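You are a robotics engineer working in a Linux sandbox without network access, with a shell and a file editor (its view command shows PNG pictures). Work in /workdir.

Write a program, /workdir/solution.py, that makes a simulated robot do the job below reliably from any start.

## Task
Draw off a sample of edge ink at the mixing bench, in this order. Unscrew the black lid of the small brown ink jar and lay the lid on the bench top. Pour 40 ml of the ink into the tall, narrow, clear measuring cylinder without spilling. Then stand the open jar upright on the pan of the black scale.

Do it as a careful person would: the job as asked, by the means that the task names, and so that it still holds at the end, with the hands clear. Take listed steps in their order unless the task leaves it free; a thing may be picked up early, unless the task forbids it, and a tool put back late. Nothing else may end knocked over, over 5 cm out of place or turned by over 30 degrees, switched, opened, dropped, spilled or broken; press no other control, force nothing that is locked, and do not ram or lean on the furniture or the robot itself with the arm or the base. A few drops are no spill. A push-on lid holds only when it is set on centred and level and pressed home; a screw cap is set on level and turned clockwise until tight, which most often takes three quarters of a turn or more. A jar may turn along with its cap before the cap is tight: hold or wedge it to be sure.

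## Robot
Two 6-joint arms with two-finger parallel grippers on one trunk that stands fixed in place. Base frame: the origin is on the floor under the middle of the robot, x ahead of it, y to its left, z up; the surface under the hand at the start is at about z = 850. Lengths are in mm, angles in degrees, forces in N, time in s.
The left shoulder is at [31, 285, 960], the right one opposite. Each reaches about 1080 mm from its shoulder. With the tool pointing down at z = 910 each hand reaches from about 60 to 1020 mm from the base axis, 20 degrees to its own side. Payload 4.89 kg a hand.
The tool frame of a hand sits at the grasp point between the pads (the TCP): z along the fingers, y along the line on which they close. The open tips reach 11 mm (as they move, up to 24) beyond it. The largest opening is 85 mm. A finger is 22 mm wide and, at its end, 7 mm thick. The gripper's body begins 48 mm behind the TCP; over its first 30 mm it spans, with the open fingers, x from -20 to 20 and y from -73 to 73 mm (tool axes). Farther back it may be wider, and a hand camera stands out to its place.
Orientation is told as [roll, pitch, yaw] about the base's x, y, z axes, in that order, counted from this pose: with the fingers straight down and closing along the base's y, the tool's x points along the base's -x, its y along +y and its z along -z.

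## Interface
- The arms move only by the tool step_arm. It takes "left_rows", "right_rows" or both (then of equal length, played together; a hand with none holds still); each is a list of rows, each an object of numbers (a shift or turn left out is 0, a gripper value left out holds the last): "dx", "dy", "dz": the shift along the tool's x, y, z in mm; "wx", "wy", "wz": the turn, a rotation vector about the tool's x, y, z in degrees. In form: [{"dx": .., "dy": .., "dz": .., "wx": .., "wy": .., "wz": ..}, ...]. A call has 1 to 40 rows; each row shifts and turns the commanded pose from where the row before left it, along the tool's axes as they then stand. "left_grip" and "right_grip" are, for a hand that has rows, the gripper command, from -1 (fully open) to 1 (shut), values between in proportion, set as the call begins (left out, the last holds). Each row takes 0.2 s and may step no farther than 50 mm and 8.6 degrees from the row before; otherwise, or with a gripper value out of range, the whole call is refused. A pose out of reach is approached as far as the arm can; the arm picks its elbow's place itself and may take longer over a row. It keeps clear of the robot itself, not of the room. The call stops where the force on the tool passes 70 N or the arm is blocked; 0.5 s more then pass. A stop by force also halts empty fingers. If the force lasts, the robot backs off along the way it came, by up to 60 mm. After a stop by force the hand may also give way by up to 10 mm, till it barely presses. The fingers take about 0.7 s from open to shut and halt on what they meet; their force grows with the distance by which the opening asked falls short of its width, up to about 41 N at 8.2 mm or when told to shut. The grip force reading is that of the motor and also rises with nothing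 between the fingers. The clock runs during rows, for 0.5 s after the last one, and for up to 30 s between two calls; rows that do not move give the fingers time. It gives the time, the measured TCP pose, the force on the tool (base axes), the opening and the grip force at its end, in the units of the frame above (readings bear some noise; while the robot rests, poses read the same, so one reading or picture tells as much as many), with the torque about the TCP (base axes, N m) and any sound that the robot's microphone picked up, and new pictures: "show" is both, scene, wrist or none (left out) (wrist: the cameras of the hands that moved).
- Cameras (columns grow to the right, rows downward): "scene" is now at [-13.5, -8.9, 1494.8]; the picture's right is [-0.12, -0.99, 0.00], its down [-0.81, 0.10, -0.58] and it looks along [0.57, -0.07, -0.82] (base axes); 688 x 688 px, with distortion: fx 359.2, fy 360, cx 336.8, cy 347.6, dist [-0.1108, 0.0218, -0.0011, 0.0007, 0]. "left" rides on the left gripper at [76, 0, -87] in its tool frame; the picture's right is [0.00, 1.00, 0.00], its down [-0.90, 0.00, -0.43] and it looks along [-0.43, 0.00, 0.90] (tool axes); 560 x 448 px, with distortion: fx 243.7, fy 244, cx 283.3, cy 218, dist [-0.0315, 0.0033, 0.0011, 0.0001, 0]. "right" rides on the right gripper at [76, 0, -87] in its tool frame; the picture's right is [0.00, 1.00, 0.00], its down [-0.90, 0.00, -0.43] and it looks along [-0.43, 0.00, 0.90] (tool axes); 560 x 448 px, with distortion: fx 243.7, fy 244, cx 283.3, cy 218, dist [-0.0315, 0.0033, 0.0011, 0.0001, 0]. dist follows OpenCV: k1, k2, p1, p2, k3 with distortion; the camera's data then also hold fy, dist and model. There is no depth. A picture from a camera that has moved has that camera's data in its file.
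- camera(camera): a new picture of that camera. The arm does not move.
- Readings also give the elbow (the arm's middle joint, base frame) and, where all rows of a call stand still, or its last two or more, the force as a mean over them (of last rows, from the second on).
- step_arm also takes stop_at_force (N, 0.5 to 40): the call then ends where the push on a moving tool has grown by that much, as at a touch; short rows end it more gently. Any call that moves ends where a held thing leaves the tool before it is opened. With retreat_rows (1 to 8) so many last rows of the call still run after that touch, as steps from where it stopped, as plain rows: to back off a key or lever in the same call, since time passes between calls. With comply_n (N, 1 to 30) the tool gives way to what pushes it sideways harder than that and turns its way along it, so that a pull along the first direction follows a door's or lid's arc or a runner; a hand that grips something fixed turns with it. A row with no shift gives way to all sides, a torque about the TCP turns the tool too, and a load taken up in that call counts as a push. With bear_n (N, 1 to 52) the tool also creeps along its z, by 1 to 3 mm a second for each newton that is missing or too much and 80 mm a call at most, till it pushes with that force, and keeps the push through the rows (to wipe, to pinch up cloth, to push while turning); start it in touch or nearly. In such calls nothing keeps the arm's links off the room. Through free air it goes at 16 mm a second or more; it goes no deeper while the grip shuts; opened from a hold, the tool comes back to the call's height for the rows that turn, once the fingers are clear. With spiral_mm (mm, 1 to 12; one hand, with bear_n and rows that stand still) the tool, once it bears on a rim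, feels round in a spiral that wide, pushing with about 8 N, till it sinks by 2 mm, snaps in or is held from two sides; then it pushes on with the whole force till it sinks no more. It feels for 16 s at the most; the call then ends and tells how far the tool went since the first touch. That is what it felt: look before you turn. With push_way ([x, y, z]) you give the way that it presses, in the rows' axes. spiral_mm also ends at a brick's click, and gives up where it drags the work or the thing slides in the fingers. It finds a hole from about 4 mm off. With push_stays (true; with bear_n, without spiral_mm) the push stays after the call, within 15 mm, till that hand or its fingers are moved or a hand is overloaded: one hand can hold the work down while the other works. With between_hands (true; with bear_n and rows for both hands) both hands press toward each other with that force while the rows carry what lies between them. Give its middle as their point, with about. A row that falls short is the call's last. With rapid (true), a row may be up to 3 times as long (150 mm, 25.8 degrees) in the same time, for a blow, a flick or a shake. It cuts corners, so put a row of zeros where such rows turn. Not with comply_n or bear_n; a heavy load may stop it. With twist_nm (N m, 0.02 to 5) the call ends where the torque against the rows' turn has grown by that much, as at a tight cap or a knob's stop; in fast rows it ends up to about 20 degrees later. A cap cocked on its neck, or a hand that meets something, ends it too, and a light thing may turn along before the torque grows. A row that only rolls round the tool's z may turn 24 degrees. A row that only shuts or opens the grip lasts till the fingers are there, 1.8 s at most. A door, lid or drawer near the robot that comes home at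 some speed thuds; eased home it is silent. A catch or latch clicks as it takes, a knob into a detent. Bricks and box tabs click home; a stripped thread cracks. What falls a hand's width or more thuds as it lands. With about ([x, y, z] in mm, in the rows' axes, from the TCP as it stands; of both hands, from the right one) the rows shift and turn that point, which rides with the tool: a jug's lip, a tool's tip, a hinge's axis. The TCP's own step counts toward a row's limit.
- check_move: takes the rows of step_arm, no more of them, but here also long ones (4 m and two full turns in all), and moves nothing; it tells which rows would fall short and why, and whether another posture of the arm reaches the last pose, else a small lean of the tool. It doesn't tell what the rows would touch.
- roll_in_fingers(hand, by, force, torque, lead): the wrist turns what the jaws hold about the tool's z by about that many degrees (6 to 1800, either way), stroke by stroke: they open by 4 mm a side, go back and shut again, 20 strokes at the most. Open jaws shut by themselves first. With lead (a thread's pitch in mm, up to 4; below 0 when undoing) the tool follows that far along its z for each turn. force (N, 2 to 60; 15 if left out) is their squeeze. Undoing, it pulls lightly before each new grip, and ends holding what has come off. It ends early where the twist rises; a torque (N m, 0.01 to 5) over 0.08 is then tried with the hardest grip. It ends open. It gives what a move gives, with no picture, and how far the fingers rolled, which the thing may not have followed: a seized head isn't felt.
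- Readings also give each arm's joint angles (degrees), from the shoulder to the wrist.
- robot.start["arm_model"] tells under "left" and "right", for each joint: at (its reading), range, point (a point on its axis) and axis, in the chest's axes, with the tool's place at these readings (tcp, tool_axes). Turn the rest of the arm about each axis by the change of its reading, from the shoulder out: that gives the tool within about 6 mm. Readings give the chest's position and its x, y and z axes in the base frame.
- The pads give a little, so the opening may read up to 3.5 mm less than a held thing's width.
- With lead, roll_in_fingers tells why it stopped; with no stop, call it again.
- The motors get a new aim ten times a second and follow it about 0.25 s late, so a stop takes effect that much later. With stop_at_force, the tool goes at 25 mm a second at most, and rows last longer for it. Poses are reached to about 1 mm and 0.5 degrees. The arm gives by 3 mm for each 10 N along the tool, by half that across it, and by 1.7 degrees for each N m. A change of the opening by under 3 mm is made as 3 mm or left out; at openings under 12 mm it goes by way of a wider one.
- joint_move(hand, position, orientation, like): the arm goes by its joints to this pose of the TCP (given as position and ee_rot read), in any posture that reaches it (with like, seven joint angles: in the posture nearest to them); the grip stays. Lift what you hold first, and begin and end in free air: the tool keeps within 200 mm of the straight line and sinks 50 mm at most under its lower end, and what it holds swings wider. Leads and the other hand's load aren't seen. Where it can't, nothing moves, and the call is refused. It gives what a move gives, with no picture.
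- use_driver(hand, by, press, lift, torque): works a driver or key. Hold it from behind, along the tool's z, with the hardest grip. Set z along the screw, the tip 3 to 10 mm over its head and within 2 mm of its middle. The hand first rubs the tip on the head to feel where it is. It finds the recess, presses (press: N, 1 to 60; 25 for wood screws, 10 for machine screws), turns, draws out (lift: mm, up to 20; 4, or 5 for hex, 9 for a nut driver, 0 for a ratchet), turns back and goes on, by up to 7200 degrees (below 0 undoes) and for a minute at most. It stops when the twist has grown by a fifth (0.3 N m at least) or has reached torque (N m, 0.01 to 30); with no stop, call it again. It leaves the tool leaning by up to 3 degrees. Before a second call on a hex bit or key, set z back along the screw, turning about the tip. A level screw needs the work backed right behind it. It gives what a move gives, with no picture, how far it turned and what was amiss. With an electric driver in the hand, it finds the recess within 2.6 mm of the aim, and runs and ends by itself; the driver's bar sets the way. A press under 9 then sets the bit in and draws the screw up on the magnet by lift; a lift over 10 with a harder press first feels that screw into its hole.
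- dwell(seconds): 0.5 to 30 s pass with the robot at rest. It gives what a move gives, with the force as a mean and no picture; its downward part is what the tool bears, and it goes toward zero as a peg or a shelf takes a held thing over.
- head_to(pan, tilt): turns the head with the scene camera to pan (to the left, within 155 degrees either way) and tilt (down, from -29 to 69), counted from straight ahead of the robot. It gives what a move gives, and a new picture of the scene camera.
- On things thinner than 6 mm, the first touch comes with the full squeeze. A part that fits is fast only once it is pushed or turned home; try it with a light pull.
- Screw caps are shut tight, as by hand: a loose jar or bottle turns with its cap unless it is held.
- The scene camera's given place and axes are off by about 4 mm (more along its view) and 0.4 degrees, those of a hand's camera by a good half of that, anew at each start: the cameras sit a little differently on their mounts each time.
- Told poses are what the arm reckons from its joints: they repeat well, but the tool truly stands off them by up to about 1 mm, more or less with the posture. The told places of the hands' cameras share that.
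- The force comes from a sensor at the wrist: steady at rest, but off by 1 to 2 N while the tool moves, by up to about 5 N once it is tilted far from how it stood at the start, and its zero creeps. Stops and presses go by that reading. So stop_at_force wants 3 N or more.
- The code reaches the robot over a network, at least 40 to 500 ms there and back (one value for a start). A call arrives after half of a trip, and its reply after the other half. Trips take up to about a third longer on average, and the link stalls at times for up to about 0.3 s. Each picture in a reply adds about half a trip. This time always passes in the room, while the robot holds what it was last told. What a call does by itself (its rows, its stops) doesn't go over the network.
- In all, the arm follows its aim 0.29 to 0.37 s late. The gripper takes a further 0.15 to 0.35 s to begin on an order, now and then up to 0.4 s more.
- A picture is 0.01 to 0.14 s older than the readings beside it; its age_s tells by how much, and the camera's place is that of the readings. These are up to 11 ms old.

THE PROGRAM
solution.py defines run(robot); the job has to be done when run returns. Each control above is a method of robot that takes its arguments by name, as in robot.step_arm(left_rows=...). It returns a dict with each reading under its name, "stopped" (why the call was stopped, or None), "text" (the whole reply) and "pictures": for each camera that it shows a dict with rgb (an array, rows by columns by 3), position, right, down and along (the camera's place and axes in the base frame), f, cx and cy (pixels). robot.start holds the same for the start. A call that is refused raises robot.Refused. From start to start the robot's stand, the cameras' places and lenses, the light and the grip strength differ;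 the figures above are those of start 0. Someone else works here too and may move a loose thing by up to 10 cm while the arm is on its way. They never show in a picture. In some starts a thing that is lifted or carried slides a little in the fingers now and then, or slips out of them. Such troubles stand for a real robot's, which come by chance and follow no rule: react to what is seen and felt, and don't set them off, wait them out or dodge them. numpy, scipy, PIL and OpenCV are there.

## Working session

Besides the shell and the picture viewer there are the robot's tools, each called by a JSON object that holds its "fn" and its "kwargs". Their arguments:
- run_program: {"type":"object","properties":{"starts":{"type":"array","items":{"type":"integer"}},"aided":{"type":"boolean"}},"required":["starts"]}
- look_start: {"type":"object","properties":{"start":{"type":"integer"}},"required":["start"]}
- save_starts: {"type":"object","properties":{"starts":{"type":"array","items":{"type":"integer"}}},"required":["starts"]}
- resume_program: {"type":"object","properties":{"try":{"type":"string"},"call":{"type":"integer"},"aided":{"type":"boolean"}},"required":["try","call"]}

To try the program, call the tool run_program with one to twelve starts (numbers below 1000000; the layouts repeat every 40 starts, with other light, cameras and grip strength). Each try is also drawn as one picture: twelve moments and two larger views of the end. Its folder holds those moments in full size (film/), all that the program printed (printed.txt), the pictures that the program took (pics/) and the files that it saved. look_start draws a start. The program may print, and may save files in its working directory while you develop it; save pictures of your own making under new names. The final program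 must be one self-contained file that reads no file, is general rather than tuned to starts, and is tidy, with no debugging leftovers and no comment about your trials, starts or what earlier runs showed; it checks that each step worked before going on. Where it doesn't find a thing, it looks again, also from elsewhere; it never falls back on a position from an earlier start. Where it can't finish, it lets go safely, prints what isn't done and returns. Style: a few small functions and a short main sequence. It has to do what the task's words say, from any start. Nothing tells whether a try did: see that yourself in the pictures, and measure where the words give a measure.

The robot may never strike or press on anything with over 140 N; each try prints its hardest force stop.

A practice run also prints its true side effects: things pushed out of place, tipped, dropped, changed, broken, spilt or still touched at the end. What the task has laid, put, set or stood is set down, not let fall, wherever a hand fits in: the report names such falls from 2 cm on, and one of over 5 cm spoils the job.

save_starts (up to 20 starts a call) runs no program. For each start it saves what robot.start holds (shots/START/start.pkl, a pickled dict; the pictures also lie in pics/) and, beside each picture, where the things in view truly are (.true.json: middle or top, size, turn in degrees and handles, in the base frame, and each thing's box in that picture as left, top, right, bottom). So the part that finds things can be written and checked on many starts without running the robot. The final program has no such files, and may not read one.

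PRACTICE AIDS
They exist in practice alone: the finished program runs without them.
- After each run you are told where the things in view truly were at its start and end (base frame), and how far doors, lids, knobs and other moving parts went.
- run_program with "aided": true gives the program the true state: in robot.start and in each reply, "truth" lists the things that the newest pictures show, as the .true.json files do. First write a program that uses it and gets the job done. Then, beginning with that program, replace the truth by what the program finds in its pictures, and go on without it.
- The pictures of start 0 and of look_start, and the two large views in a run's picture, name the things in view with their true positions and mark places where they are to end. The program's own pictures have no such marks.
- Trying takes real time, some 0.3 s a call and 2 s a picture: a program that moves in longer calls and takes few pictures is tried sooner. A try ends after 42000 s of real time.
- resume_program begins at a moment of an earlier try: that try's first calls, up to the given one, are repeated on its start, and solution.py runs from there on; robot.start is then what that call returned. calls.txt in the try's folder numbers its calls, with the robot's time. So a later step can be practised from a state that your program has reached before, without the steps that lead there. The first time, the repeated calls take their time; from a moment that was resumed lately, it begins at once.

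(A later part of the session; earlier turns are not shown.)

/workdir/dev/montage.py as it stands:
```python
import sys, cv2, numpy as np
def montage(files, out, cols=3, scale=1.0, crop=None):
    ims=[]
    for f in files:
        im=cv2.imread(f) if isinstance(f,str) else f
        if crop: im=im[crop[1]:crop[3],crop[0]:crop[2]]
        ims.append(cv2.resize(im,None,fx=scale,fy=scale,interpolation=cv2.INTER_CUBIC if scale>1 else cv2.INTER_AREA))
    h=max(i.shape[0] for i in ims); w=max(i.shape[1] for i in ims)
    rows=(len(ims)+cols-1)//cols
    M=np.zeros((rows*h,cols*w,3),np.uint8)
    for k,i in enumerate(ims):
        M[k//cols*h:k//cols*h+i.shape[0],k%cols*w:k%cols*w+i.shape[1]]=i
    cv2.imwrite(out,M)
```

View /workdir/dev/m.png

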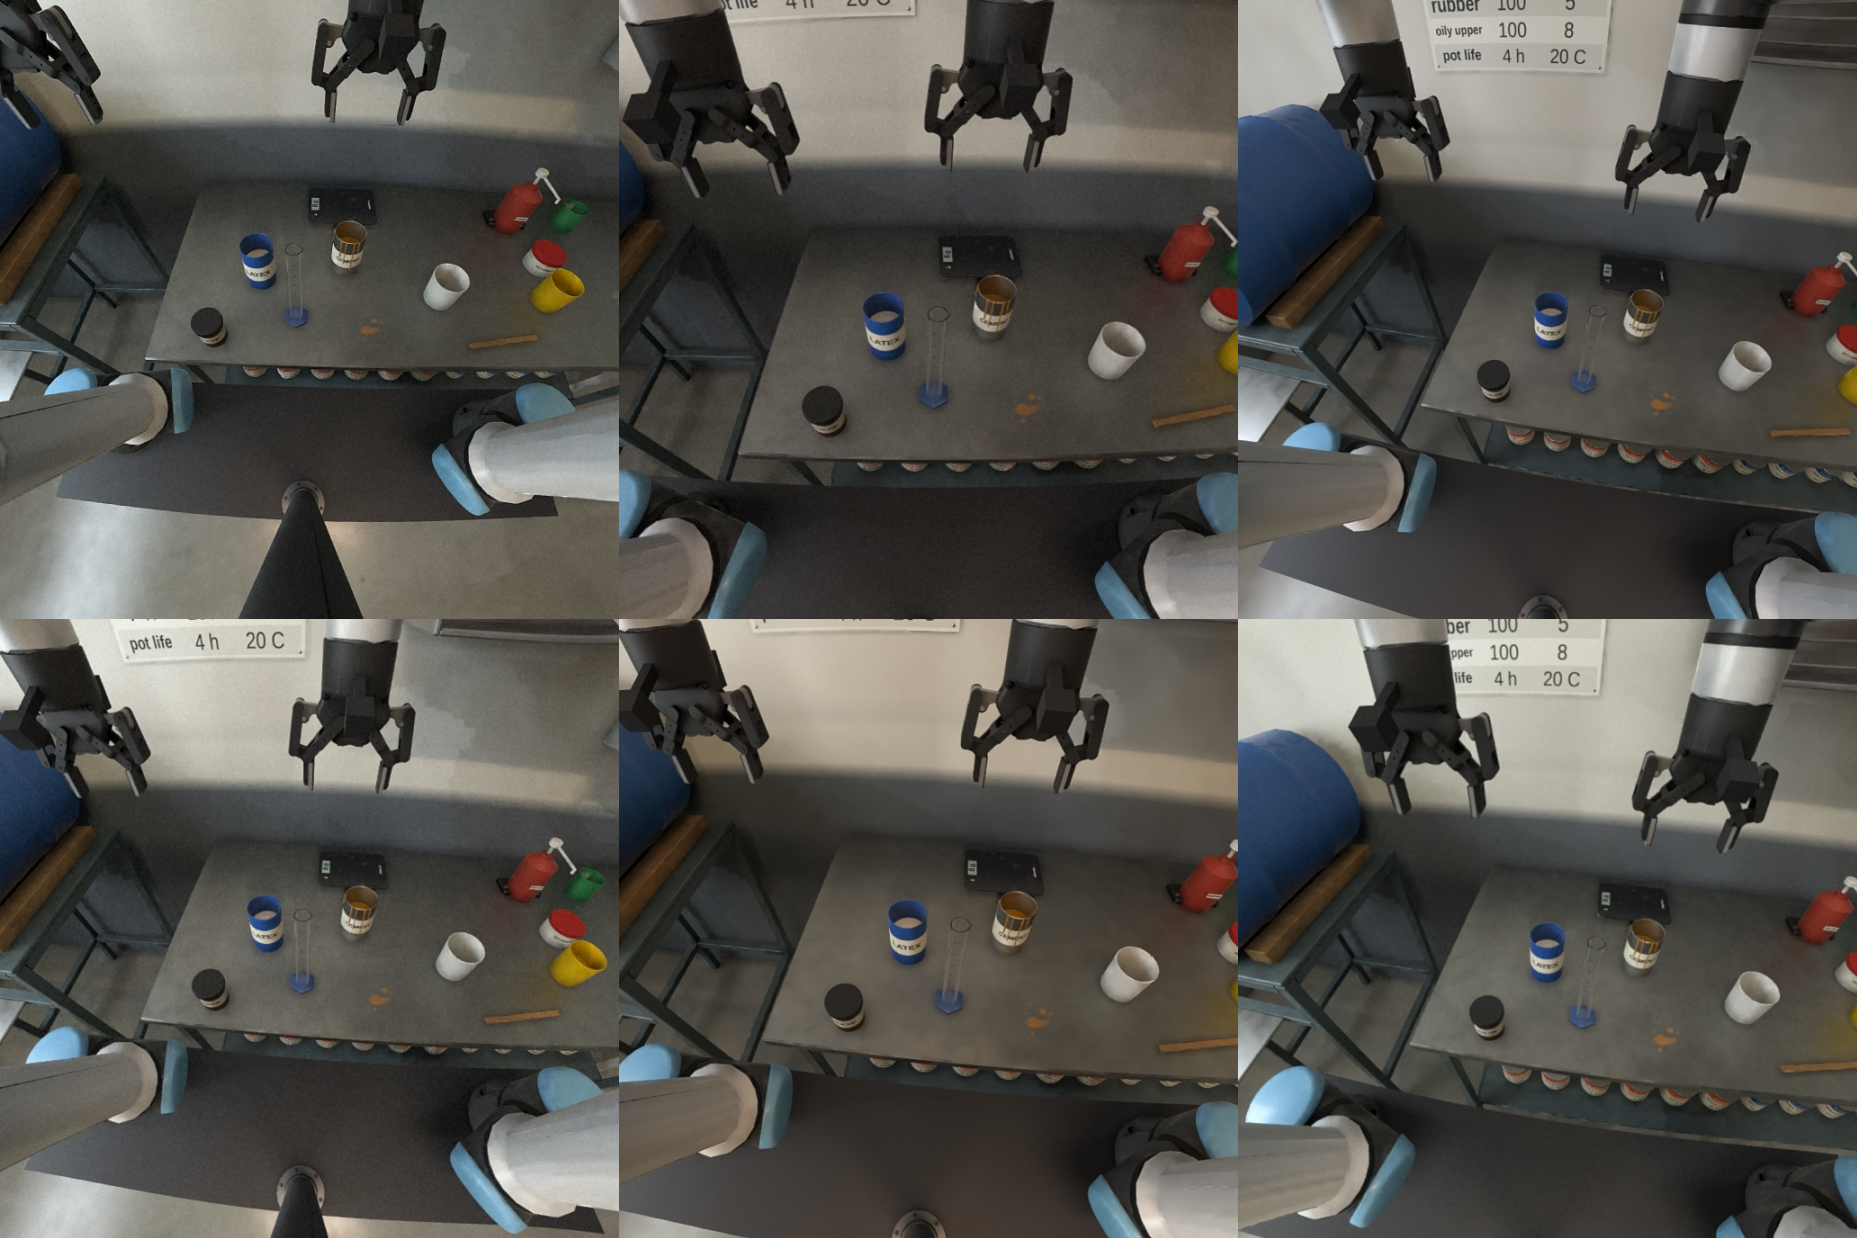

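View /workdir/dev/m2.png

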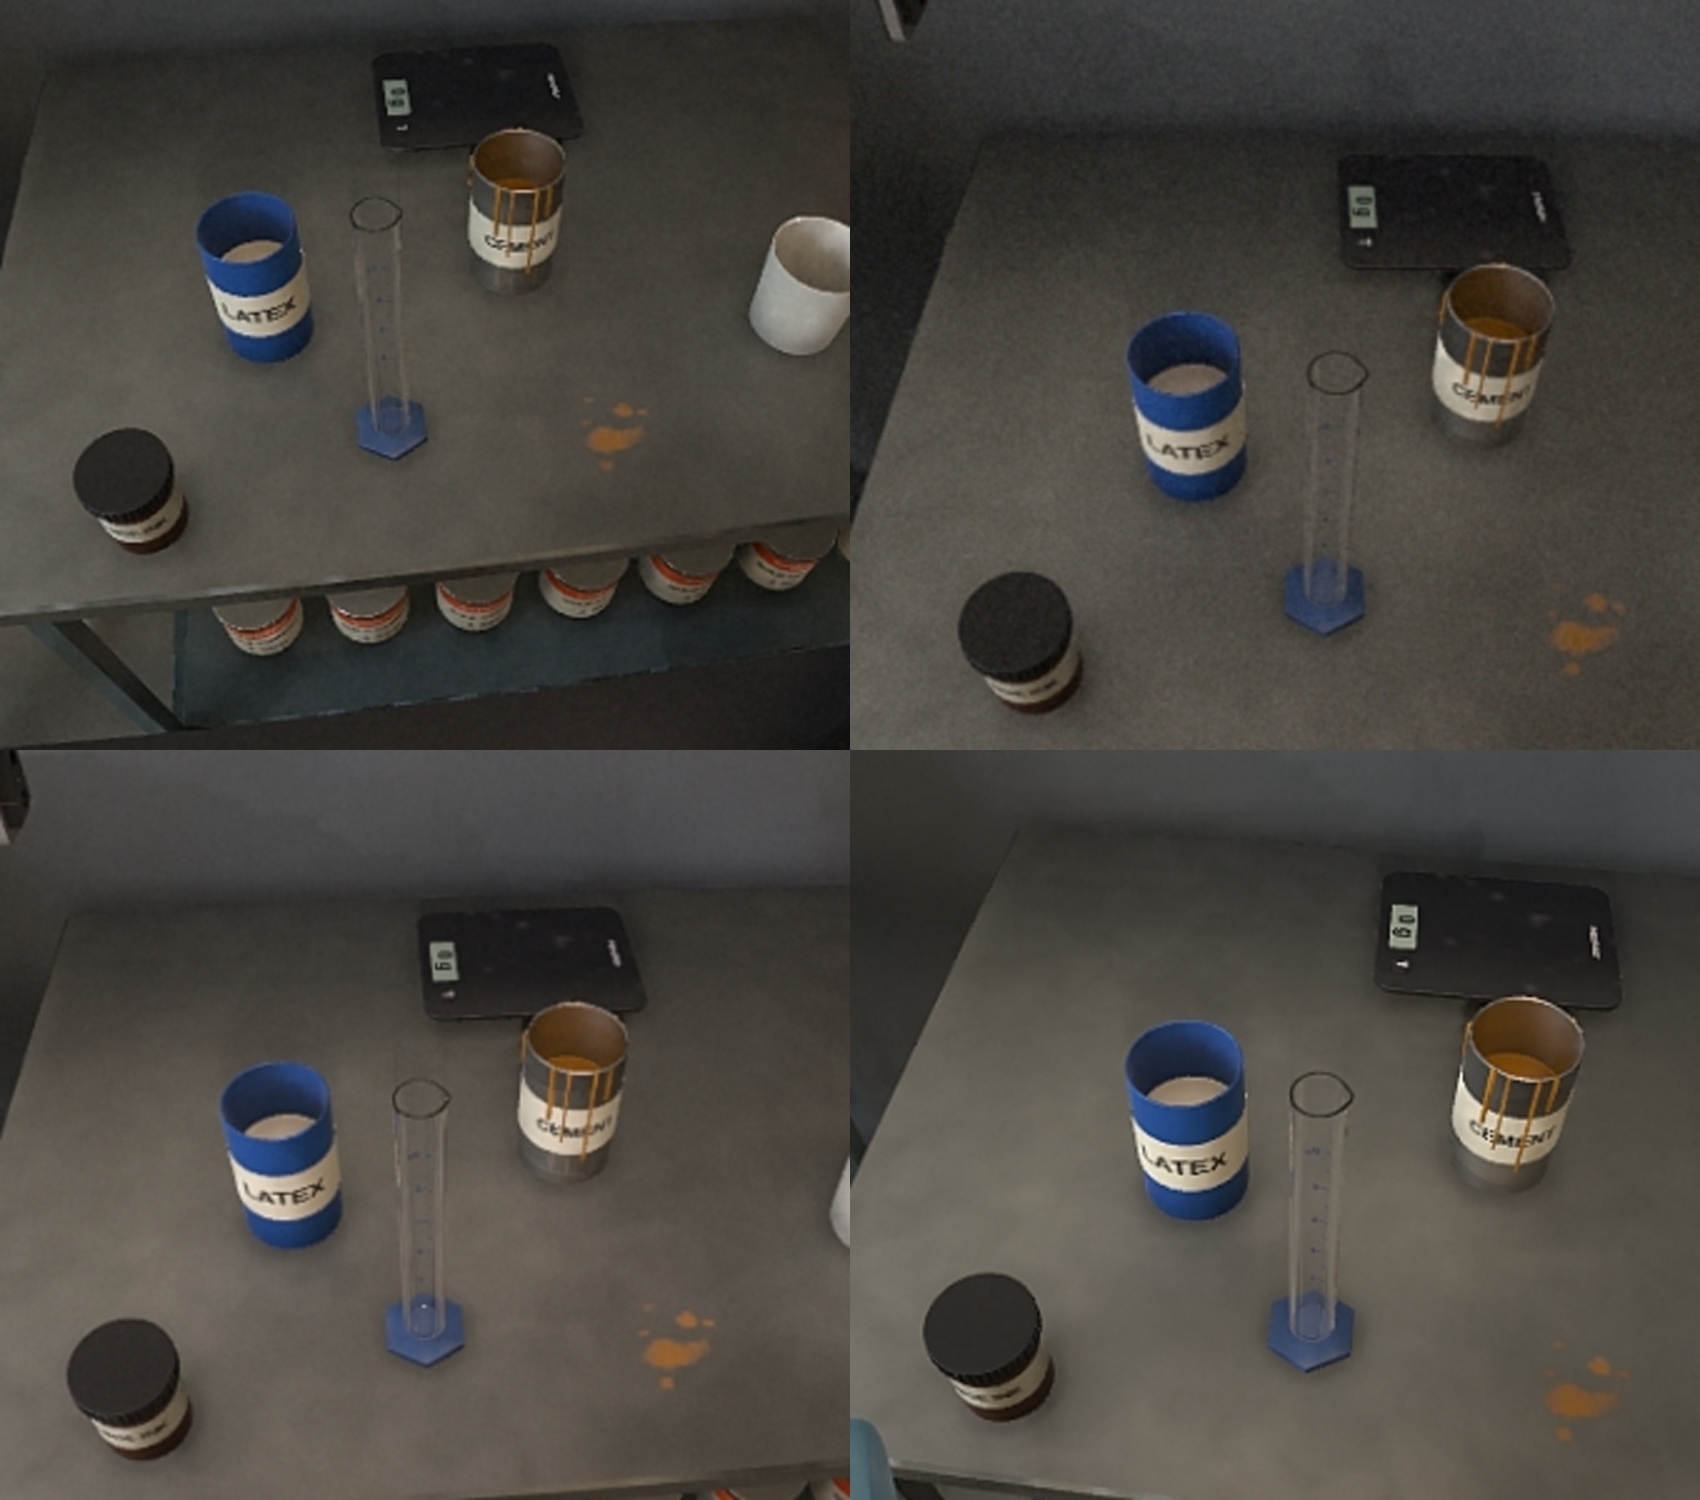

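```bash
cd /workdir && cat > dev/kin.py <<'E'
import numpy as np, pickle, cv2
from scipy.spatial.transform import Rotation as Rot
from scipy.optimize import least_squares
def load(i): return pickle.load(open(f'/workdir/shots/{i}/start.pkl','rb'))
S=load(0); AM=S['arm_model']; CH=np.array(S['chest position'])
def fk(hand,q,pts=False):
    m=AM[hand]; R=np.eye(3); t=np.zeros(3); P=[]; A=[]
    for i in range(7):
        a=np.array(m['axis'][i]); p=np.array(m['point'][i])
        P.append(R@p+t+CH); A.append(R@a)
        if not a.any(): continue
        Ri=Rot.from_rotvec(a/np.linalg.norm(a)*np.radians(q[i]-m['at'][i])).as_matrix()
        t=R@(p-Ri@p)+t; R=R@Ri
    pos=R@np.array(m['tcp'])+t+CH; Rt=R@np.array(m['tool_axes']).T
    return (pos,Rt,P,A) if pts else (pos,Rt)
def ik(hand,pos,R,q0):
    def f(q):
        p,Rt=fk(hand,q); return np.r_[p-pos,200*Rot.from_matrix(R.T@Rt).as_rotvec(),q[2]]
    r=least_squares(f,q0,method='lm'); return r.x,np.abs(r.fun).max()
def tool(az,pitch):
    a,p=np.radians([az,pitch]); z=np.array([np.cos(a)*np.cos(p),np.sin(a)*np.cos(p),-np.sin(p)])
    x=np.array([np.cos(a)*np.sin(p),np.sin(a)*np.sin(p),np.cos(p)]); return np.c_[x,np.cross(z,x),z]
def K(c): return np.array([[c['f'],0,c['cx']],[0,c['fy'],c['cy']],[0,0,1.]])
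def ray(c,uv):
    n=cv2.undistortPoints(np.array(uv,float).reshape(-1,1,2),K(c),np.array(c['dist'],float)).reshape(-1,2)
    return np.c_[n,np.ones(len(n))]@np.array([c['right'],c['down'],c['along']])
def onz(c,uv,z):
    d=ray(c,uv); p=np.array(c['position']); return p+d*((z-p[2])/d[:,2:3])
def proj(c,P):
    X=(np.reshape(P,(-1,3))-c['position'])@np.array([c['right'],c['down'],c['along']]).T
    return cv2.projectPoints(X,np.zeros(3),np.zeros(3),K(c),np.array(c['dist'],float))[0].reshape(-1,2)
def tri(obs):
    A=np.zeros((3,3));b=np.zeros(3)
    for c,uv in obs:
        d=ray(c,uv)[0];d/=np.linalg.norm(d);M=np.eye(3)-np.outer(d,d);A+=M;b+=M@c['position']
    return np.linalg.solve(A,b)
E
python3 - <<'E'
import sys; sys.path.insert(0,'dev')
from kin import *
np.set_printoptions(precision=1,suppress=True,linewidth=150)
P=S['pictures']
print('bench corners',onz(P['left'],[(336,111),(318,325)],850), onz(P['scene'],[(132,448),(178,222)],850))
print('stand corner',tri([(P['left'],(367,118)),(P['scene'],(55,232))]))
print('white cup',onz(P['right'],[(140,178)],950),'wood',tri([(P['left'],(520,165)),(P['scene'],(15,232))]))
print('pole',onz(P['scene'],[(333,635)],800))
for i in range(20):
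    s=load(i); print(i,s['left_position'],s['left_ee_rot'],s['right_position'],s['right_ee_rot'],s['head pan, tilt'],s['pictures']['scene']['position'],s['pictures']['scene']['f'],s['pictures']['left']['f'],s['pictures']['right']['f'],s['pictures']['left']['rgb'].shape)
q=np.array(AM['left']['at'])
for jar in [(320,180),(270,230),(270,180),(230,300)]:
  for az in [-60,-75,-90,-105,-120,-135]:
    q=np.array(AM['left']['at'])
    R0=tool(180,90);R1=tool(az,15)
    # via tool down
    p0=np.array(S['left_position']);p1=np.array([*jar,882])
    for a in np.linspace(180,360+az,8): q,e=ik('left',p0,tool(a,90),q)
    for s in np.linspace(0,1,20): q,e=ik('left',p0+(p1-p0)*s,tool(az,90-75*s),q)
    _,_,PP,_=fk('left',q,True)
    print(jar,az,q,round(e,1),'elbow',PP[3],'w1',PP[4],'w2',PP[5],'w3',PP[6])
E
```

```text
bench corners [[255.7 346.6 850. ]
 [923.9 346.6 850. ]] [[253.3 352.4 850. ]
 [962.1 359.8 850. ]]
stand corner [ 259.4  239.4 1316.9]
white cup [[ 436.2 -386.4  950. ]] wood [ 263.1  273.5 1341.8]
pole [[-79.5   5.6 800. ]]
0 [314.0, 227.9, 1352.1] [0.0, 0.0, 0.0] [375.6, -96.8, 1337.4] [0.0, 0.0, 0.0] [-7.0, 54.8] [ -13.5   -8.9 1494.8] 359.2 243.7 243.7 (448, 560, 3)
1 [346.4, 323.7, 1332.6] [0.0, 0.0, 0.0] [381.6, -70.8, 1311.1] [0.0, 0.0, -0.1] [2.0, 60.2] [ -19.1    2.3 1488.2] 317.0 243.7 243.7 (448, 560, 3)
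2 [332.9, 199.0, 1311.0] [0.0, 0.0, 0.1] [381.0, -73.4, 1310.9] [0.0, 0.0, 0.0] [0.0, 49.5] [  -7.7    0.  1501.8] 393.2 243.7 243.7 (448, 560, 3)
3 [380.9, 282.6, 1334.1] [0.0, 0.0, 0.0] [378.7, -83.3, 1311.3] [0.1, 0.0, 0.0] [10.3, 47.4] [  -7.1   14.4 1504.7] 341.4 243.7 243.7 (448, 560, 3)
4 [362.9, 305.5, 1310.4] [0.0, 0.0, 0.0] [387.3, -22.2, 1311.0] [0.1, 0.0, 0.0] [4.6, 52.0] [ -10.5    6.1 1498.4] 328.2 243.7 243.7 (448, 560, 3)
5 [368.5, 298.8, 1310.6] [0.0, 0.0, 0.0] [381.6, -70.4, 1311.1] [0.0, 0.0, 0.0] [5.6, 51.2] [  -9.7    7.4 1499.6] 379.9 243.7 243.7 (448, 560, 3)
6 [338.7, 190.2, 1347.1] [0.1, 0.1, 0.0] [372.8, -106.3, 1311.1] [0.1, 0.0, 0.0] [9.4, 45.5] [  -5.3   13.3 1507.5] 354.1 243.7 243.7 (448, 560, 3)
7 [394.9, 398.0, 1311.7] [0.0, -0.2, 0.0] [386.4, -35.0, 1352.7] [0.0, 0.0, 0.0] [2.8, 53.5] [ -11.8    3.6 1496.6] 314.3 243.7 243.7 (448, 560, 3)
8 [381.0, 282.5, 1310.8] [0.0, 0.0, 0.0] [376.1, -94.3, 1311.9] [0.0, -0.1, 0.1] [13.6, 44.6] [  -5.9   19.4 1508.7] 336.9 243.7 243.7 (448, 560, 3)
9 [341.1, 184.3, 1311.0] [0.0, 0.0, 0.1] [371.1, -113.4, 1358.3] [-0.1, 0.0, 0.0] [-4.2, 47.4] [  -6.1   -5.8 1504.8] 397.8 243.7 243.7 (448, 560, 3)
10 [346.3, 324.3, 1310.2] [0.0, 0.1, -0.1] [387.4, -15.0, 1310.7] [0.0, 0.0, 0.0] [0.1, 61.6] [ -20.5    0.1 1486.7] 312.6 243.7 243.7 (448, 560, 3)
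11 [339.6, 187.4, 1335.0] [0.0, 0.0, 0.0] [384.1, -52.3, 1310.9] [0.1, 0.0, 0.0] [-5.4, 61.3] [ -20.6   -6.1 1486.9] 324.7 243.7 243.7 (448, 560, 3)
12 [378.1, 285.9, 1310.7] [0.0, 0.0, -0.1] [377.3, -93.2, 1311.4] [0.0, -0.1, -0.1] [8.5, 53.6] [ -12.6   11.1 1496.5] 382.3 243.7 243.7 (448, 560, 3)
13 [377.2, 287.1, 1311.0] [0.0, 0.0, 0.0] [385.4, -44.0, 1310.7] [0.0, 0.0, 0.0] [16.6, 56.4] [ -17.7   20.4 1492.9] 364.4 243.7 243.7 (448, 560, 3)
14 [371.4, 294.5, 1311.0] [0.0, -0.1, 0.0] [371.6, -111.8, 1311.3] [0.0, 0.0, 0.0] [-3.6, 51.1] [  -9.4   -4.8 1499.7] 308.8 243.7 243.7 (448, 560, 3)
15 [326.7, 209.3, 1310.8] [0.0, 0.0, 0.0] [372.7, -108.4, 1311.1] [0.0, -0.1, 0.0] [2.5, 54.1] [ -12.3    3.3 1495.8] 364.6 243.7 243.7 (448, 560, 3)
16 [389.3, 403.1, 1311.1] [0.0, 0.0, 0.0] [384.7, -50.0, 1359.8] [0.0, 0.0, 0.0] [6.5, 51.0] [  -9.7    8.6 1499.9] 417.4 243.7 243.7 (448, 560, 3)
17 [376.4, 288.3, 1362.4] [0.0, 0.0, 0.0] [384.0, -57.4, 1310.8] [0.0, 0.0, 0.0] [4.8, 57.5] [ -16.1    5.8 1491.6] 371.9 243.7 243.7 (448, 560, 3)
18 [328.8, 206.3, 1311.0] [0.0, 0.0, 0.0] [381.1, -73.0, 1310.9] [0.0, 0.1, 0.0] [5.9, 53.3] [ -11.7    7.7 1496.9] 333.4 243.7 243.7 (448, 560, 3)
19 [365.9, 302.1, 1360.1] [-0.1, 0.0, 0.1] [387.9, -9.7, 1311.1] [0.1, 0.0, 0.0] [12.4, 51.3] [ -11.3   16.4 1499.4] 353.3 243.7 243.7 (448, 560, 3)
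(320, 180) -60 [-50.2 -53.8   0.  172.3  66.4  25.   35.1] 0.0 elbow [-154.1  152.1 1211. ] w1 [  66.3  416.6 1023.6] w2 [ 163.9  335.4 1023.5] w3 [251.4 298.8 918.7]
(320, 180) -75 [-38.  -11.8   0.  164.7  97.3  27.2  31.4] 0.0 elbow [  -4.2  361.  1375.9] w1 [ 136.7  471.  1027.1] w2 [ 214.9  371.  1027. ] w3 [284.5 312.5 918.7]
(320, 180) -90 [-29.6   0.5   0.  153.5  92.5  32.9  24.5] 0.0 elbow [  66.4  415.7 1384.9] w1 [ 215.8  500.6 1032.5] w2 [ 278.6  390.2 1032.5] w3 [320.  317.2 918.7]
(320, 180) -105 [-22.1   8.6   0.  142.8  85.3  39.6  18.9] 0.0 elbow [ 121.2  437.4 1380.1] w1 [ 295.   508.1 1036. ] w2 [ 342.9  390.5 1036. ] w3 [355.5 312.5 918.7]
(320, 180) -120 [-15.   15.1   0.  132.8  78.7  46.9  14.5] 0.0 elbow [ 168.6  442.  1370.2] w1 [ 369.7  495.9 1038.1] w2 [ 402.7  373.3 1038.1] w3 [388.6 298.8 918.7]
(320, 180) -135 [ -8.1  20.6   0.  123.6  72.8  54.6  11. ] 0.0 elbow [ 209.3  434.3 1357.6] w1 [ 435.9  466.5 1039.4] w2 [ 453.9  340.9 1039.4] w3 [417.  277.  918.7]
(270, 230) -60 [-101.3  -80.4    0.   168.7   14.1   77.7    5. ] 19.9 elbow [ 149.2   10.5 1030.7] w1 [  72.2  394.7 1042.6] w2 [ 196.7  419.6 1042.5] w3 [230.7 358.3 919.7]
(270, 230) -75 [-74.1 -33.5   0.  167.9  61.7  60.3   8.8] 0.0 elbow [   2.5  192.4 1314.2] w1 [  79.2  461.9 1040.1] w2 [ 201.3  427.2 1040. ] w3 [234.5 362.5 918.7]
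(270, 230) -90 [-50.4  -7.7   0.  158.4  79.9  52.   12.1] 0.0 elbow [  29.1  371.7 1381. ] w1 [ 151.2  519.3 1039.1] w2 [ 249.1  438.5 1039. ] w3 [270.  367.2 918.7]
(270, 230) -105 [-36.9   2.6   0.  149.1  80.5  53.5  11.5] 0.0 elbow [  79.9  426.2 1384.4] w1 [ 228.4  537.9 1039.3] w2 [ 304.7  436.5 1039.2] w3 [305.5 362.5 918.7]
(270, 230) -120 [-26.4   9.6   0.  140.3  77.7  57.6   9.8] 0.0 elbow [ 126.8  445.3 1378.9] w1 [ 303.   532.6 1039.8] w2 [ 359.4  418.9 1039.8] w3 [338.6 348.8 918.7]
(270, 230) -135 [-17.1  15.1   0.  132.2  74.2  63.1   7.8] 0.0 elbow [ 167.9  445.9 1370.2] w1 [ 370.2  508.1 1040.3] w2 [ 407.6  386.8 1040.3] w3 [367.  327.  918.7]
(270, 180) -60 [-75.3 -85.8   0.  168.2  13.1  52.3  14.3] 17.7 elbow [-40.4   8.2 991.3] w1 [  57.9  384.1 1043. ] w2 [ 180.7  352.  1043. ] w3 [230.2 299.  921.5]
(270, 180) -75 [-57.7 -39.7   0.  169.2  61.   44.8  15.6] 0.0 elbow [ -79.   186.7 1286.8] w1 [  82.5  442.5 1037.6] w2 [ 189.9  374.8 1037.6] w3 [234.5 312.5 918.7]
(270, 180) -90 [-37.9  -9.1   0.  160.3  84.7  40.4  18.4] 0.0 elbow [  11.   373.  1379.5] w1 [ 160.4  489.4 1036.3] w2 [ 238.5  389.2 1036.2] w3 [270.  317.2 918.7]
(270, 180) -105 [-26.6   2.2   0.  150.2  84.3  43.8  16.2] 0.0 elbow [  77.5  421.  1384.6] w1 [ 240.1  502.5 1037.4] w2 [ 297.1  389.1 1037.3] w3 [305.5 312.5 918.7]
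(270, 180) -120 [-17.5   9.7   0.  140.5  80.2  49.2  13.4] 0.0 elbow [ 130.4  434.9 1378.8] w1 [ 316.1  493.3 1038.6] w2 [ 354.3  372.2 1038.5] w3 [338.6 298.8 918.7]
(270, 180) -135 [ -9.2  15.7   0.  131.5  75.5  55.6  10.6] 0.0 elbow [ 174.4  431.6 1369.1] w1 [ 383.9  465.6 1039.6] w2 [ 404.4  340.3 1039.5] w3 [367.  277.  918.7]
(230, 300) -60 [-142.3  -80.9    0.   169.3   14.5  116.6   -6.1] 17.8 elbow [ 396.2  168.8 1027. ] w1 [  86.3  408.5 1038.2] w2 [ 164.   508.9 1038.2] w3 [182.5 438.  917.3]
(230, 300) -75 [-105.7  -33.6    0.   167.7   59.1   90.6   -0.2] 0.0 elbow [ 130.2  195.5 1313.9] w1 [  54.2  466.6 1041.2] w2 [ 176.4  500.9 1041.2] w3 [194.5 432.5 918.7]
(230, 300) -90 [-74.7  -9.6   0.  159.2  75.1  75.2   4. ] 0.0 elbow [  48.1  349.9 1378.9] w1 [ 100.4  541.4 1041. ] w2 [ 222.9  508.  1040.9] w3 [230.  437.2 918.7]
(230, 300) -105 [-56.5   0.    0.  151.3  77.1  72.2   4.9] 0.0 elbow [  66.   416.4 1384.9] w1 [ 169.6  573.1 1040.9] w2 [ 275.5  503.2 1040.8] w3 [265.5 432.5 918.7]
(230, 300) -120 [-42.7   6.4   0.  144.2  76.2  73.3   4.6] 0.0 elbow [  99.3  446.8 1382.3] w1 [ 240.9  577.4 1040.9] w2 [ 327.   484.2 1040.8] w3 [298.6 418.8 918.7]
(230, 300) -135 [-31.   11.1   0.  137.8  74.4  76.5   3.7] 0.0 elbow [ 133.9  456.3 1376.9] w1 [ 307.   560.4 1041. ] w2 [ 372.5  451.6 1041. ] w3 [327.  397.  918.7]
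```

```bash
cd /workdir && cat > dev/lib.py <<'E'
import pickle
import numpy as np
import cv2
from scipy.spatial.transform import Rotation as Rot
np.set_printoptions(precision=2, suppress=True, linewidth=160)
DOWN = np.diag([-1.0, 1.0, -1.0])
UP = np.array([0, 0, 1.0])
def tool(az, pitch):
    a, p = np.radians([az, pitch])
    z = np.array([np.cos(a) * np.cos(p), np.sin(a) * np.cos(p), -np.sin(p)])
    x = np.array([np.cos(a) * np.sin(p), np.sin(a) * np.sin(p), np.cos(p)])
    return np.c_[x, np.cross(z, x), z]
class Bot:
    def __init__(s, robot):
        s.robot = robot; s.r = robot.start; s.n = 0
    def pose(s, h):
        return np.array(s.r[h + '_position'], float), Rot.from_euler('xyz', s.r[h + '_ee_rot'], degrees=True).as_matrix() @ DOWN
    def rows(s, h, p1, R1=None, step=40, turn=7):
        p0, R0 = s.pose(h)
        R1 = R0 if R1 is None else R1
        w = Rot.from_matrix(R0.T @ R1).as_rotvec()
        n = int(np.ceil(max(np.linalg.norm(p1 - p0) / step, np.degrees(np.linalg.norm(w)) / turn, 1)))
        out = []
        for k in range(n):
            d = (R0 @ Rot.from_rotvec(w * k / n).as_matrix()).T @ (np.array(p1) - p0) / n
            out.append(dict(zip(('dx', 'dy', 'dz', 'wx', 'wy', 'wz'), map(float, np.r_[d, np.degrees(w) / n]))))
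        return out
    def move(s, h, p1, R1=None, step=40, turn=7, **kw):
        rows = s.rows(h, np.array(p1, float), R1, step, turn)
        for k in range(0, len(rows), 40):
            s.r = s.robot.step_arm(**{h + '_rows': rows[k:k + 40]}, **kw)
            if s.r['stopped']:
                print('STOPPED', s.r['stopped']); break
        s.log(h, np.array(p1))
    def grip(s, h, g):
        s.r = s.robot.step_arm(**{h + '_rows': [{}], h + '_grip': g}); s.log(h)
    def log(s, h, aim=None):
        r = s.r
        print(r['time_s'], h, 'aim', aim, 'pos', r[h + '_position'], r[h + '_ee_rot'], 'F', r[h + '_wrist_force'], 'T', r[h + '_ft_torque'], 'w', r[h + '_width'], r[h + '_grip_force'], 'q', r[h + '_joint angles'])
    def pic(s, cam, name=None):
        s.r = s.robot.camera(camera=cam)
        c = s.r['pictures'][cam]
        if name:
            pickle.dump(s.r, open(name + '.pkl', 'wb'))
        return c
    def true(s, name):
        t = s.r['truth']; t = t['things'] if isinstance(t, dict) else t
        for x in t:
            if x['name'] == name: return np.array(x.get('centre', x.get('top')), float)
E
cat > dev/e1.py <<'E'
def run(robot):
    b = Bot(robot)
    print(b.r['truth'])
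    jar = b.true('edge ink jar'); cyl = b.true('measuring cylinder')
    AZ = -120
    Rg = tool(AZ, 15)
    g = np.array([jar[0], jar[1], 884])
    b.move('left', [*(g - 130 * Rg[:, 2])[:2], 1200], tool(AZ, 90))
    b.move('left', [*(g - 130 * Rg[:, 2])[:2], 1100], Rg)
    b.move('left', g - 130 * Rg[:, 2], Rg)
    b.pic('left', 'a'); b.pic('scene', 'b')
    print(b.r['truth'])
    jar = b.true('edge ink jar'); g = np.array([jar[0], jar[1], 884])
    b.move('left', g - 70 * Rg[:, 2], Rg)
    b.move('left', g, Rg, step=15)
    b.grip('left', 1)
    print(b.r['text'])
    b.pic('left', 'c')
    b.move('right', [jar[0], jar[1], 1200], tool(AZ, 90))
    b.move('right', [jar[0], jar[1], 1030], tool(AZ, 90))
    b.pic('right', 'd')
    b.move('right', [jar[0], jar[1], 931], tool(AZ, 90), step=15, stop_at_force=8)
    b.pic('left', 'e'); b.pic('scene', 'f'); b.pic('right', 'g')
    print(b.r['truth'])
E
cat dev/lib.py dev/e1.py > solution.py
```

```text
(no output)
```

{"fn": "run_program", "kwargs": {"starts": [0], "aided": true}}

```text
start 0: the program crashed; ended at 10 s after 5 calls; force stops 0; side effects: none; picture: runs/002_start0/film.png
truly, at the start (base frame, mm): edge ink jar middle [320.0, 180.0, 887.0], turned -90.0 degrees; measuring cylinder middle [380.0, -20.0, 975.0], turned 90.0 degrees; mixing scale pan top [790.0, -168.0, 868.0], turned 180.0 degrees; edge ink jar lid middle [320.0, 180.0, 921.0], turned -90.0 degrees
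truly, at the end (base frame, mm): edge ink jar middle [320.0, 180.0, 887.0], turned -90.0 degrees; measuring cylinder middle [380.0, -20.0, 975.0], turned 90.0 degrees; mixing scale pan top [790.0, -168.0, 868.0], turned 180.0 degrees; edge ink jar lid middle [320.0, 180.0, 921.0], turned -90.0 degrees; latex beaker middle [500.0, 80.0, 915.0], turned -90.0 degrees
 180.0, 887.0], 'size': [64.0, 64.0, 75.0], 'yaw': -90.0, 'tilt': 0, 'foot_top_z': [850.0, 925.0]}, {'name': 'measuring cylinder', 'centre': [380.0, -20.0, 975.0], 'size': [66.0, 57.0, 250.0], 'yaw': 90.0, 'tilt': 0, 'foot_top_z': [850.0, 1100.0]}, {'name': 'mixing scale pan', 'top': [790.0, -168.0, 868.0], 'size': [146.0, 140.0], 'yaw': 180.0}, {'name': 'edge ink jar lid', 'centre': [320.0, 180.0, 921.0], 'size': [72.0, 71.0, 14.0], 'yaw': -90.0, 'tilt': 0, 'foot_top_z': [914.0, 928.0]}]
2.8 left aim [ 382.79  288.75 1200.  ] pos [383.5, 288.8, 1199.9] [0.0, 0.3, 59.8] F [0.0, 0.0, -0.2] T [-0.03, 0.0, 0.0] w 85.1 0.1 q [-0.7, -22.1, 0.0, 99.0, 76.8, 89.7, 59.1]
6.1 left aim [ 382.79  288.75 1100.  ] pos [382.1, 289.5, 1100.7] [0.4, 74.7, 60.7] F [-2.6, 1.8, -1.0] T [-0.1, -0.12, 0.36] w 85.1 0.0 q [-26.9, 2.8, 0.0, 105.8, 36.8, 58.0, 10.0]
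8.2 left aim [382.79 288.75 917.65] pos [382.8, 288.5, 916.8] [-0.6, 75.3, 59.5] F [-3.8, 2.2, -1.1] T [-0.13, -0.13, 0.51] w 85.1 0.0 q [-26.8, 18.0, 0.0, 119.8, 65.3, 57.9, 9.3]
[{'name': 'edge ink jar', 'centre': [320.0, 180.0, 887.0], 'size': [64.0, 64.0, 75.0], 'yaw': -90.0, 'tilt': 0, 'foot_top_z': [850.0, 925.0]}, {'name': 'measuring cylinder', 'centre': [380.0, -20.0, 975.0], 'size': [66.0, 57.0, 250.0], 'yaw': 90.0, 'tilt': 0, 'foot_top_z': [850.0, 1100.0]}, {'name': 'mixing scale pan', 'top': [790.0, -168.0, 868.0], 'size': [146.0, 140.0], 'yaw': 180.0}, {'name': 'edge ink jar lid', 'centre': [320.0, 180.0, 921.0], 'size': [72.0, 71.0, 14.0], 'yaw': -90.0, 'tilt': 0, 'foot_top_z': [914.0, 928.0]}, {'name': 'latex beaker', 'centre': [500.0, 80.0, 915.0], 'size': [80.0, 80.0, 130.0], 'yaw': -90.0, 'tilt': 0, 'foot_top_z': [850.0, 980.0]}]
Traceback (most recent call last):
  File "solution.py", line 63, in run
    b.move('left', g - 70 * Rg[:, 2], Rg)
    ~~~~~~^^^^^^^^^^^^^^^^^^^^^^^^^^^^^^^
  File "solution.py", line 29, in move
    rows = s.rows(h, np.array(p1, float), R1, step, turn)
  File "solution.py", line 19, in rows
    p0, R0 = s.pose(h)
             ~~~~~~^^^
  File "solution.py", line 17, in pose
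    return np.array(s.r[h + '_position'], float), Rot.from_euler('xyz', s.r[h + '_ee_rot'], degrees=True).as_matrix() @ DOWN
                    ~~~^^^^^^^^^^^^^^^^^
KeyError: 'left_position'
```

```bash
cd /workdir && ls . dev runs runs/002_start0 runs/002_start0/pics; cat runs/002_start0/calls.txt | cut -c1-200; python3 -c "
import pickle,glob
for f in glob.glob('runs/002_start0/**/b.pkl',recursive=True)+glob.glob('b.pkl'):
    r=pickle.load(open(f,'rb')); print(f,[k for k in r]); print(r['text'])
"
```

```text
.:
dev
pics
runs
shots
solution.py
start0

dev:
e1.py
kin.py
lib.py
m.png
m2.png
montage.py

runs:
002_start0

runs/002_start0:
a.pkl
b.pkl
calls.txt
film
film.png
pics
printed.txt
solution.py

runs/002_start0/pics:
000_left.json
000_left.png
000_right.json
000_right.png
000_scene.json
000_scene.png
005_left.json
005_left.png
006_scene.json
006_scene.png
1 2.8 s step_arm
2 6.1 s step_arm
3 8.2 s step_arm
4 8.6 s camera
5 9.3 s camera
runs/002_start0/b.pkl ['stopped', 'text', 'taken', 'truth', 'pictures']
taken
```

```bash
cd /workdir && python3 - <<'E'
s=open('dev/lib.py').read()
s=s.replace("s.r = s.robot.camera(camera=cam)\n","s.r = {**s.r, **s.robot.camera(camera=cam)}\n")
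open('dev/lib.py','w').write(s)
E
cat dev/lib.py dev/e1.py > solution.py
```

```text
(no output)
```

{"fn": "run_program", "kwargs": {"starts": [0], "aided": true}}

```text
start 0: the program ran to its end; ended at 29 s after 16 calls; force stops 0; side effects: ink jar is still touched; picture: runs/003_start0/film.png
truly, at the start (base frame, mm): edge ink jar middle [320.0, 180.0, 887.0], turned -90.0 degrees; measuring cylinder middle [380.0, -20.0, 975.0], turned 90.0 degrees; mixing scale pan top [790.0, -168.0, 868.0], turned 180.0 degrees; edge ink jar lid middle [320.0, 180.0, 921.0], turned -90.0 degrees
truly, at the end (base frame, mm): edge ink jar middle [320.0, 180.0, 888.0], turned -90.0 degrees; measuring cylinder middle [380.0, -20.0, 975.0], turned 90.0 degrees; edge ink jar lid middle [320.0, 180.0, 921.0], turned -90.0 degrees; latex beaker middle [500.0, 80.0, 915.0], turned -90.0 degrees; cement can middle [550.0, -150.0, 915.0], turned -90.0 degrees
 T [-0.23, -0.04, 0.41] w 85.1 0.1 q [-21.9, 15.8, 0.0, 126.2, 71.0, 53.6, 11.6]
13.2 left aim [320. 180. 884.] pos [320.2, 179.7, 884.3] [0.6, 74.9, 60.8] F [-2.4, 2.6, -1.0] T [-0.12, -0.08, 0.38] w 85.1 0.1 q [-15.1, 14.6, 0.0, 132.9, 78.4, 46.8, 14.8]
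15.8 left aim None pos [320.2, 179.8, 884.4] [0.5, 74.9, 60.7] F [-2.6, 2.8, -0.4] T [-0.14, -0.14, 0.41] w 62.7 40.6 q [-15.1, 14.6, 0.0, 132.9, 78.4, 46.8, 14.8]
time_s: 15.8
left_position: [320.2, 179.8, 884.4]
left_ee_rot: [0.5, 74.9, 60.7]
left_wrist_force: [-2.6, 2.8, -0.4]
left_mean force: [-2.49, 2.82, -0.92]
left_ft_torque: [-0.14, -0.14, 0.41]
left_width: 62.7
left_grip_force: 40.6
left_joint angles: [-15.1, 14.6, 0.0, 132.9, 78.4, 46.8, 14.8]
left_elbow: [164.9, 441.0, 1370.9]
right_position: [375.6, -96.8, 1337.4]
right_ee_rot: [0.0, 0.0, 0.0]
right_wrist_force: [0.5, -0.2, 0.2]
right_mean force: [0.59, -0.49, 0.15]
right_ft_torque: [0.03, 0.08, 0.0]
right_width: 85.1
right_grip_force: 0.1
right_joint angles: [28.4, -1.2, 0.0, 61.5, 60.3, 90.0, 28.4]
right_elbow: [49.2, -418.2, 1385.0]
left joints allow a turn about the tool's z of: [190.0, -160.0]
chest position: [0.0, -0.0, 959.9]
chest axes: [[1.0, 0.0, 0.0], [0.0, 1.0, 0.0], [0.0, 0.0, 1.0]]
head pan, tilt: [-7.0, 54.8]
19.3 right aim [ 320.  180. 1200.] pos [319.2, 180.2, 1199.2] [0.0, 0.0, 59.9] F [-0.1, -0.4, 0.2] T [0.06, -0.01, 0.02] w 85.1 0.0 q [54.8, 21.8, 0.0, 55.4, 77.2, 90.0, -5.1]
21.5 right aim [ 320.  180. 1030.] pos [320.7, 179.7, 1031.1] [0.0, 0.0, 59.9] F [0.2, -0.5, 0.5] T [0.09, 0.02, 0.0] w 85.1 0.1 q [54.7, 21.6, 0.0, 80.5, 102.2, 90.0, -5.2]
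27.3 right aim [320. 180. 931.] pos [320.1, 179.9, 931.0] [0.0, 0.0, 60.4] F [0.1, 0.1, 0.3] T [-0.01, 0.02, 0.01] w 85.1 0.1 q [54.7, 26.0, 0.0, 89.5, 115.5, 90.0, -5.7]
[{'name': 'edge ink jar', 'centre': [320.0, 180.0, 888.0], 'size': [64.0, 64.0, 75.0], 'yaw': -90.0, 'tilt': 0, 'foot_top_z': [850.0, 925.0]}, {'name': 'measuring cylinder', 'centre': [380.0, -20.0, 975.0], 'size': [66.0, 57.0, 250.0], 'yaw': 90.0, 'tilt': 0, 'foot_top_z': [850.0, 1100.0]}, {'name': 'edge ink jar lid', 'centre': [320.0, 180.0, 921.0], 'size': [72.0, 71.0, 14.0], 'yaw': -90.0, 'tilt': 0, 'foot_top_z': [914.0, 928.0]}, {'name': 'latex beaker', 'centre': [500.0, 80.0, 915.0], 'size': [80.0, 80.0, 130.0], 'yaw': -90.0, 'tilt': 0, 'foot_top_z': [850.0, 980.0]}, {'name': 'cement can', 'centre': [550.0, -150.0, 915.0], 'size': [80.0, 80.0, 130.0], 'yaw': -90.0, 'tilt': 0, 'foot_top_z': [850.0, 980.0]}]
```

```bash
cd /workdir && ls runs/003_start0/pics runs/003_start0/film | tr '\n' ' '; python3 -c "
import sys,glob; sys.path.insert(0,'dev')
from montage import *
f=sorted(glob.glob('runs/003_start0/pics/*.png'))[3:]
print(f)
montage(f,'dev/m.png',3,0.95)
"
```

```text
runs/003_start0/film: 00_0s.png 01_6s.png 02_6s.png 03_9s.png 04_16s.png 05_16s.png 06_21s.png 07_21s.png 08_27s.png 09_28s.png 10_28s.png 11_29s.png  runs/003_start0/pics: 000_left.json 000_left.png 000_right.json 000_right.png 000_scene.json 000_scene.png 005_left.json 005_left.png 006_scene.json 006_scene.png 011_left.json 011_left.png 015_right.json 015_right.png 018_left.json 018_left.png 019_scene.json 019_scene.png 020_right.json 020_right.png ['runs/003_start0/pics/005_left.png', 'runs/003_start0/pics/006_scene.png', 'runs/003_start0/pics/011_left.png', 'runs/003_start0/pics/015_right.png', 'runs/003_start0/pics/018_left.png',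 'runs/003_start0/pics/019_scene.png', 'runs/003_start0/pics/020_right.png']
```

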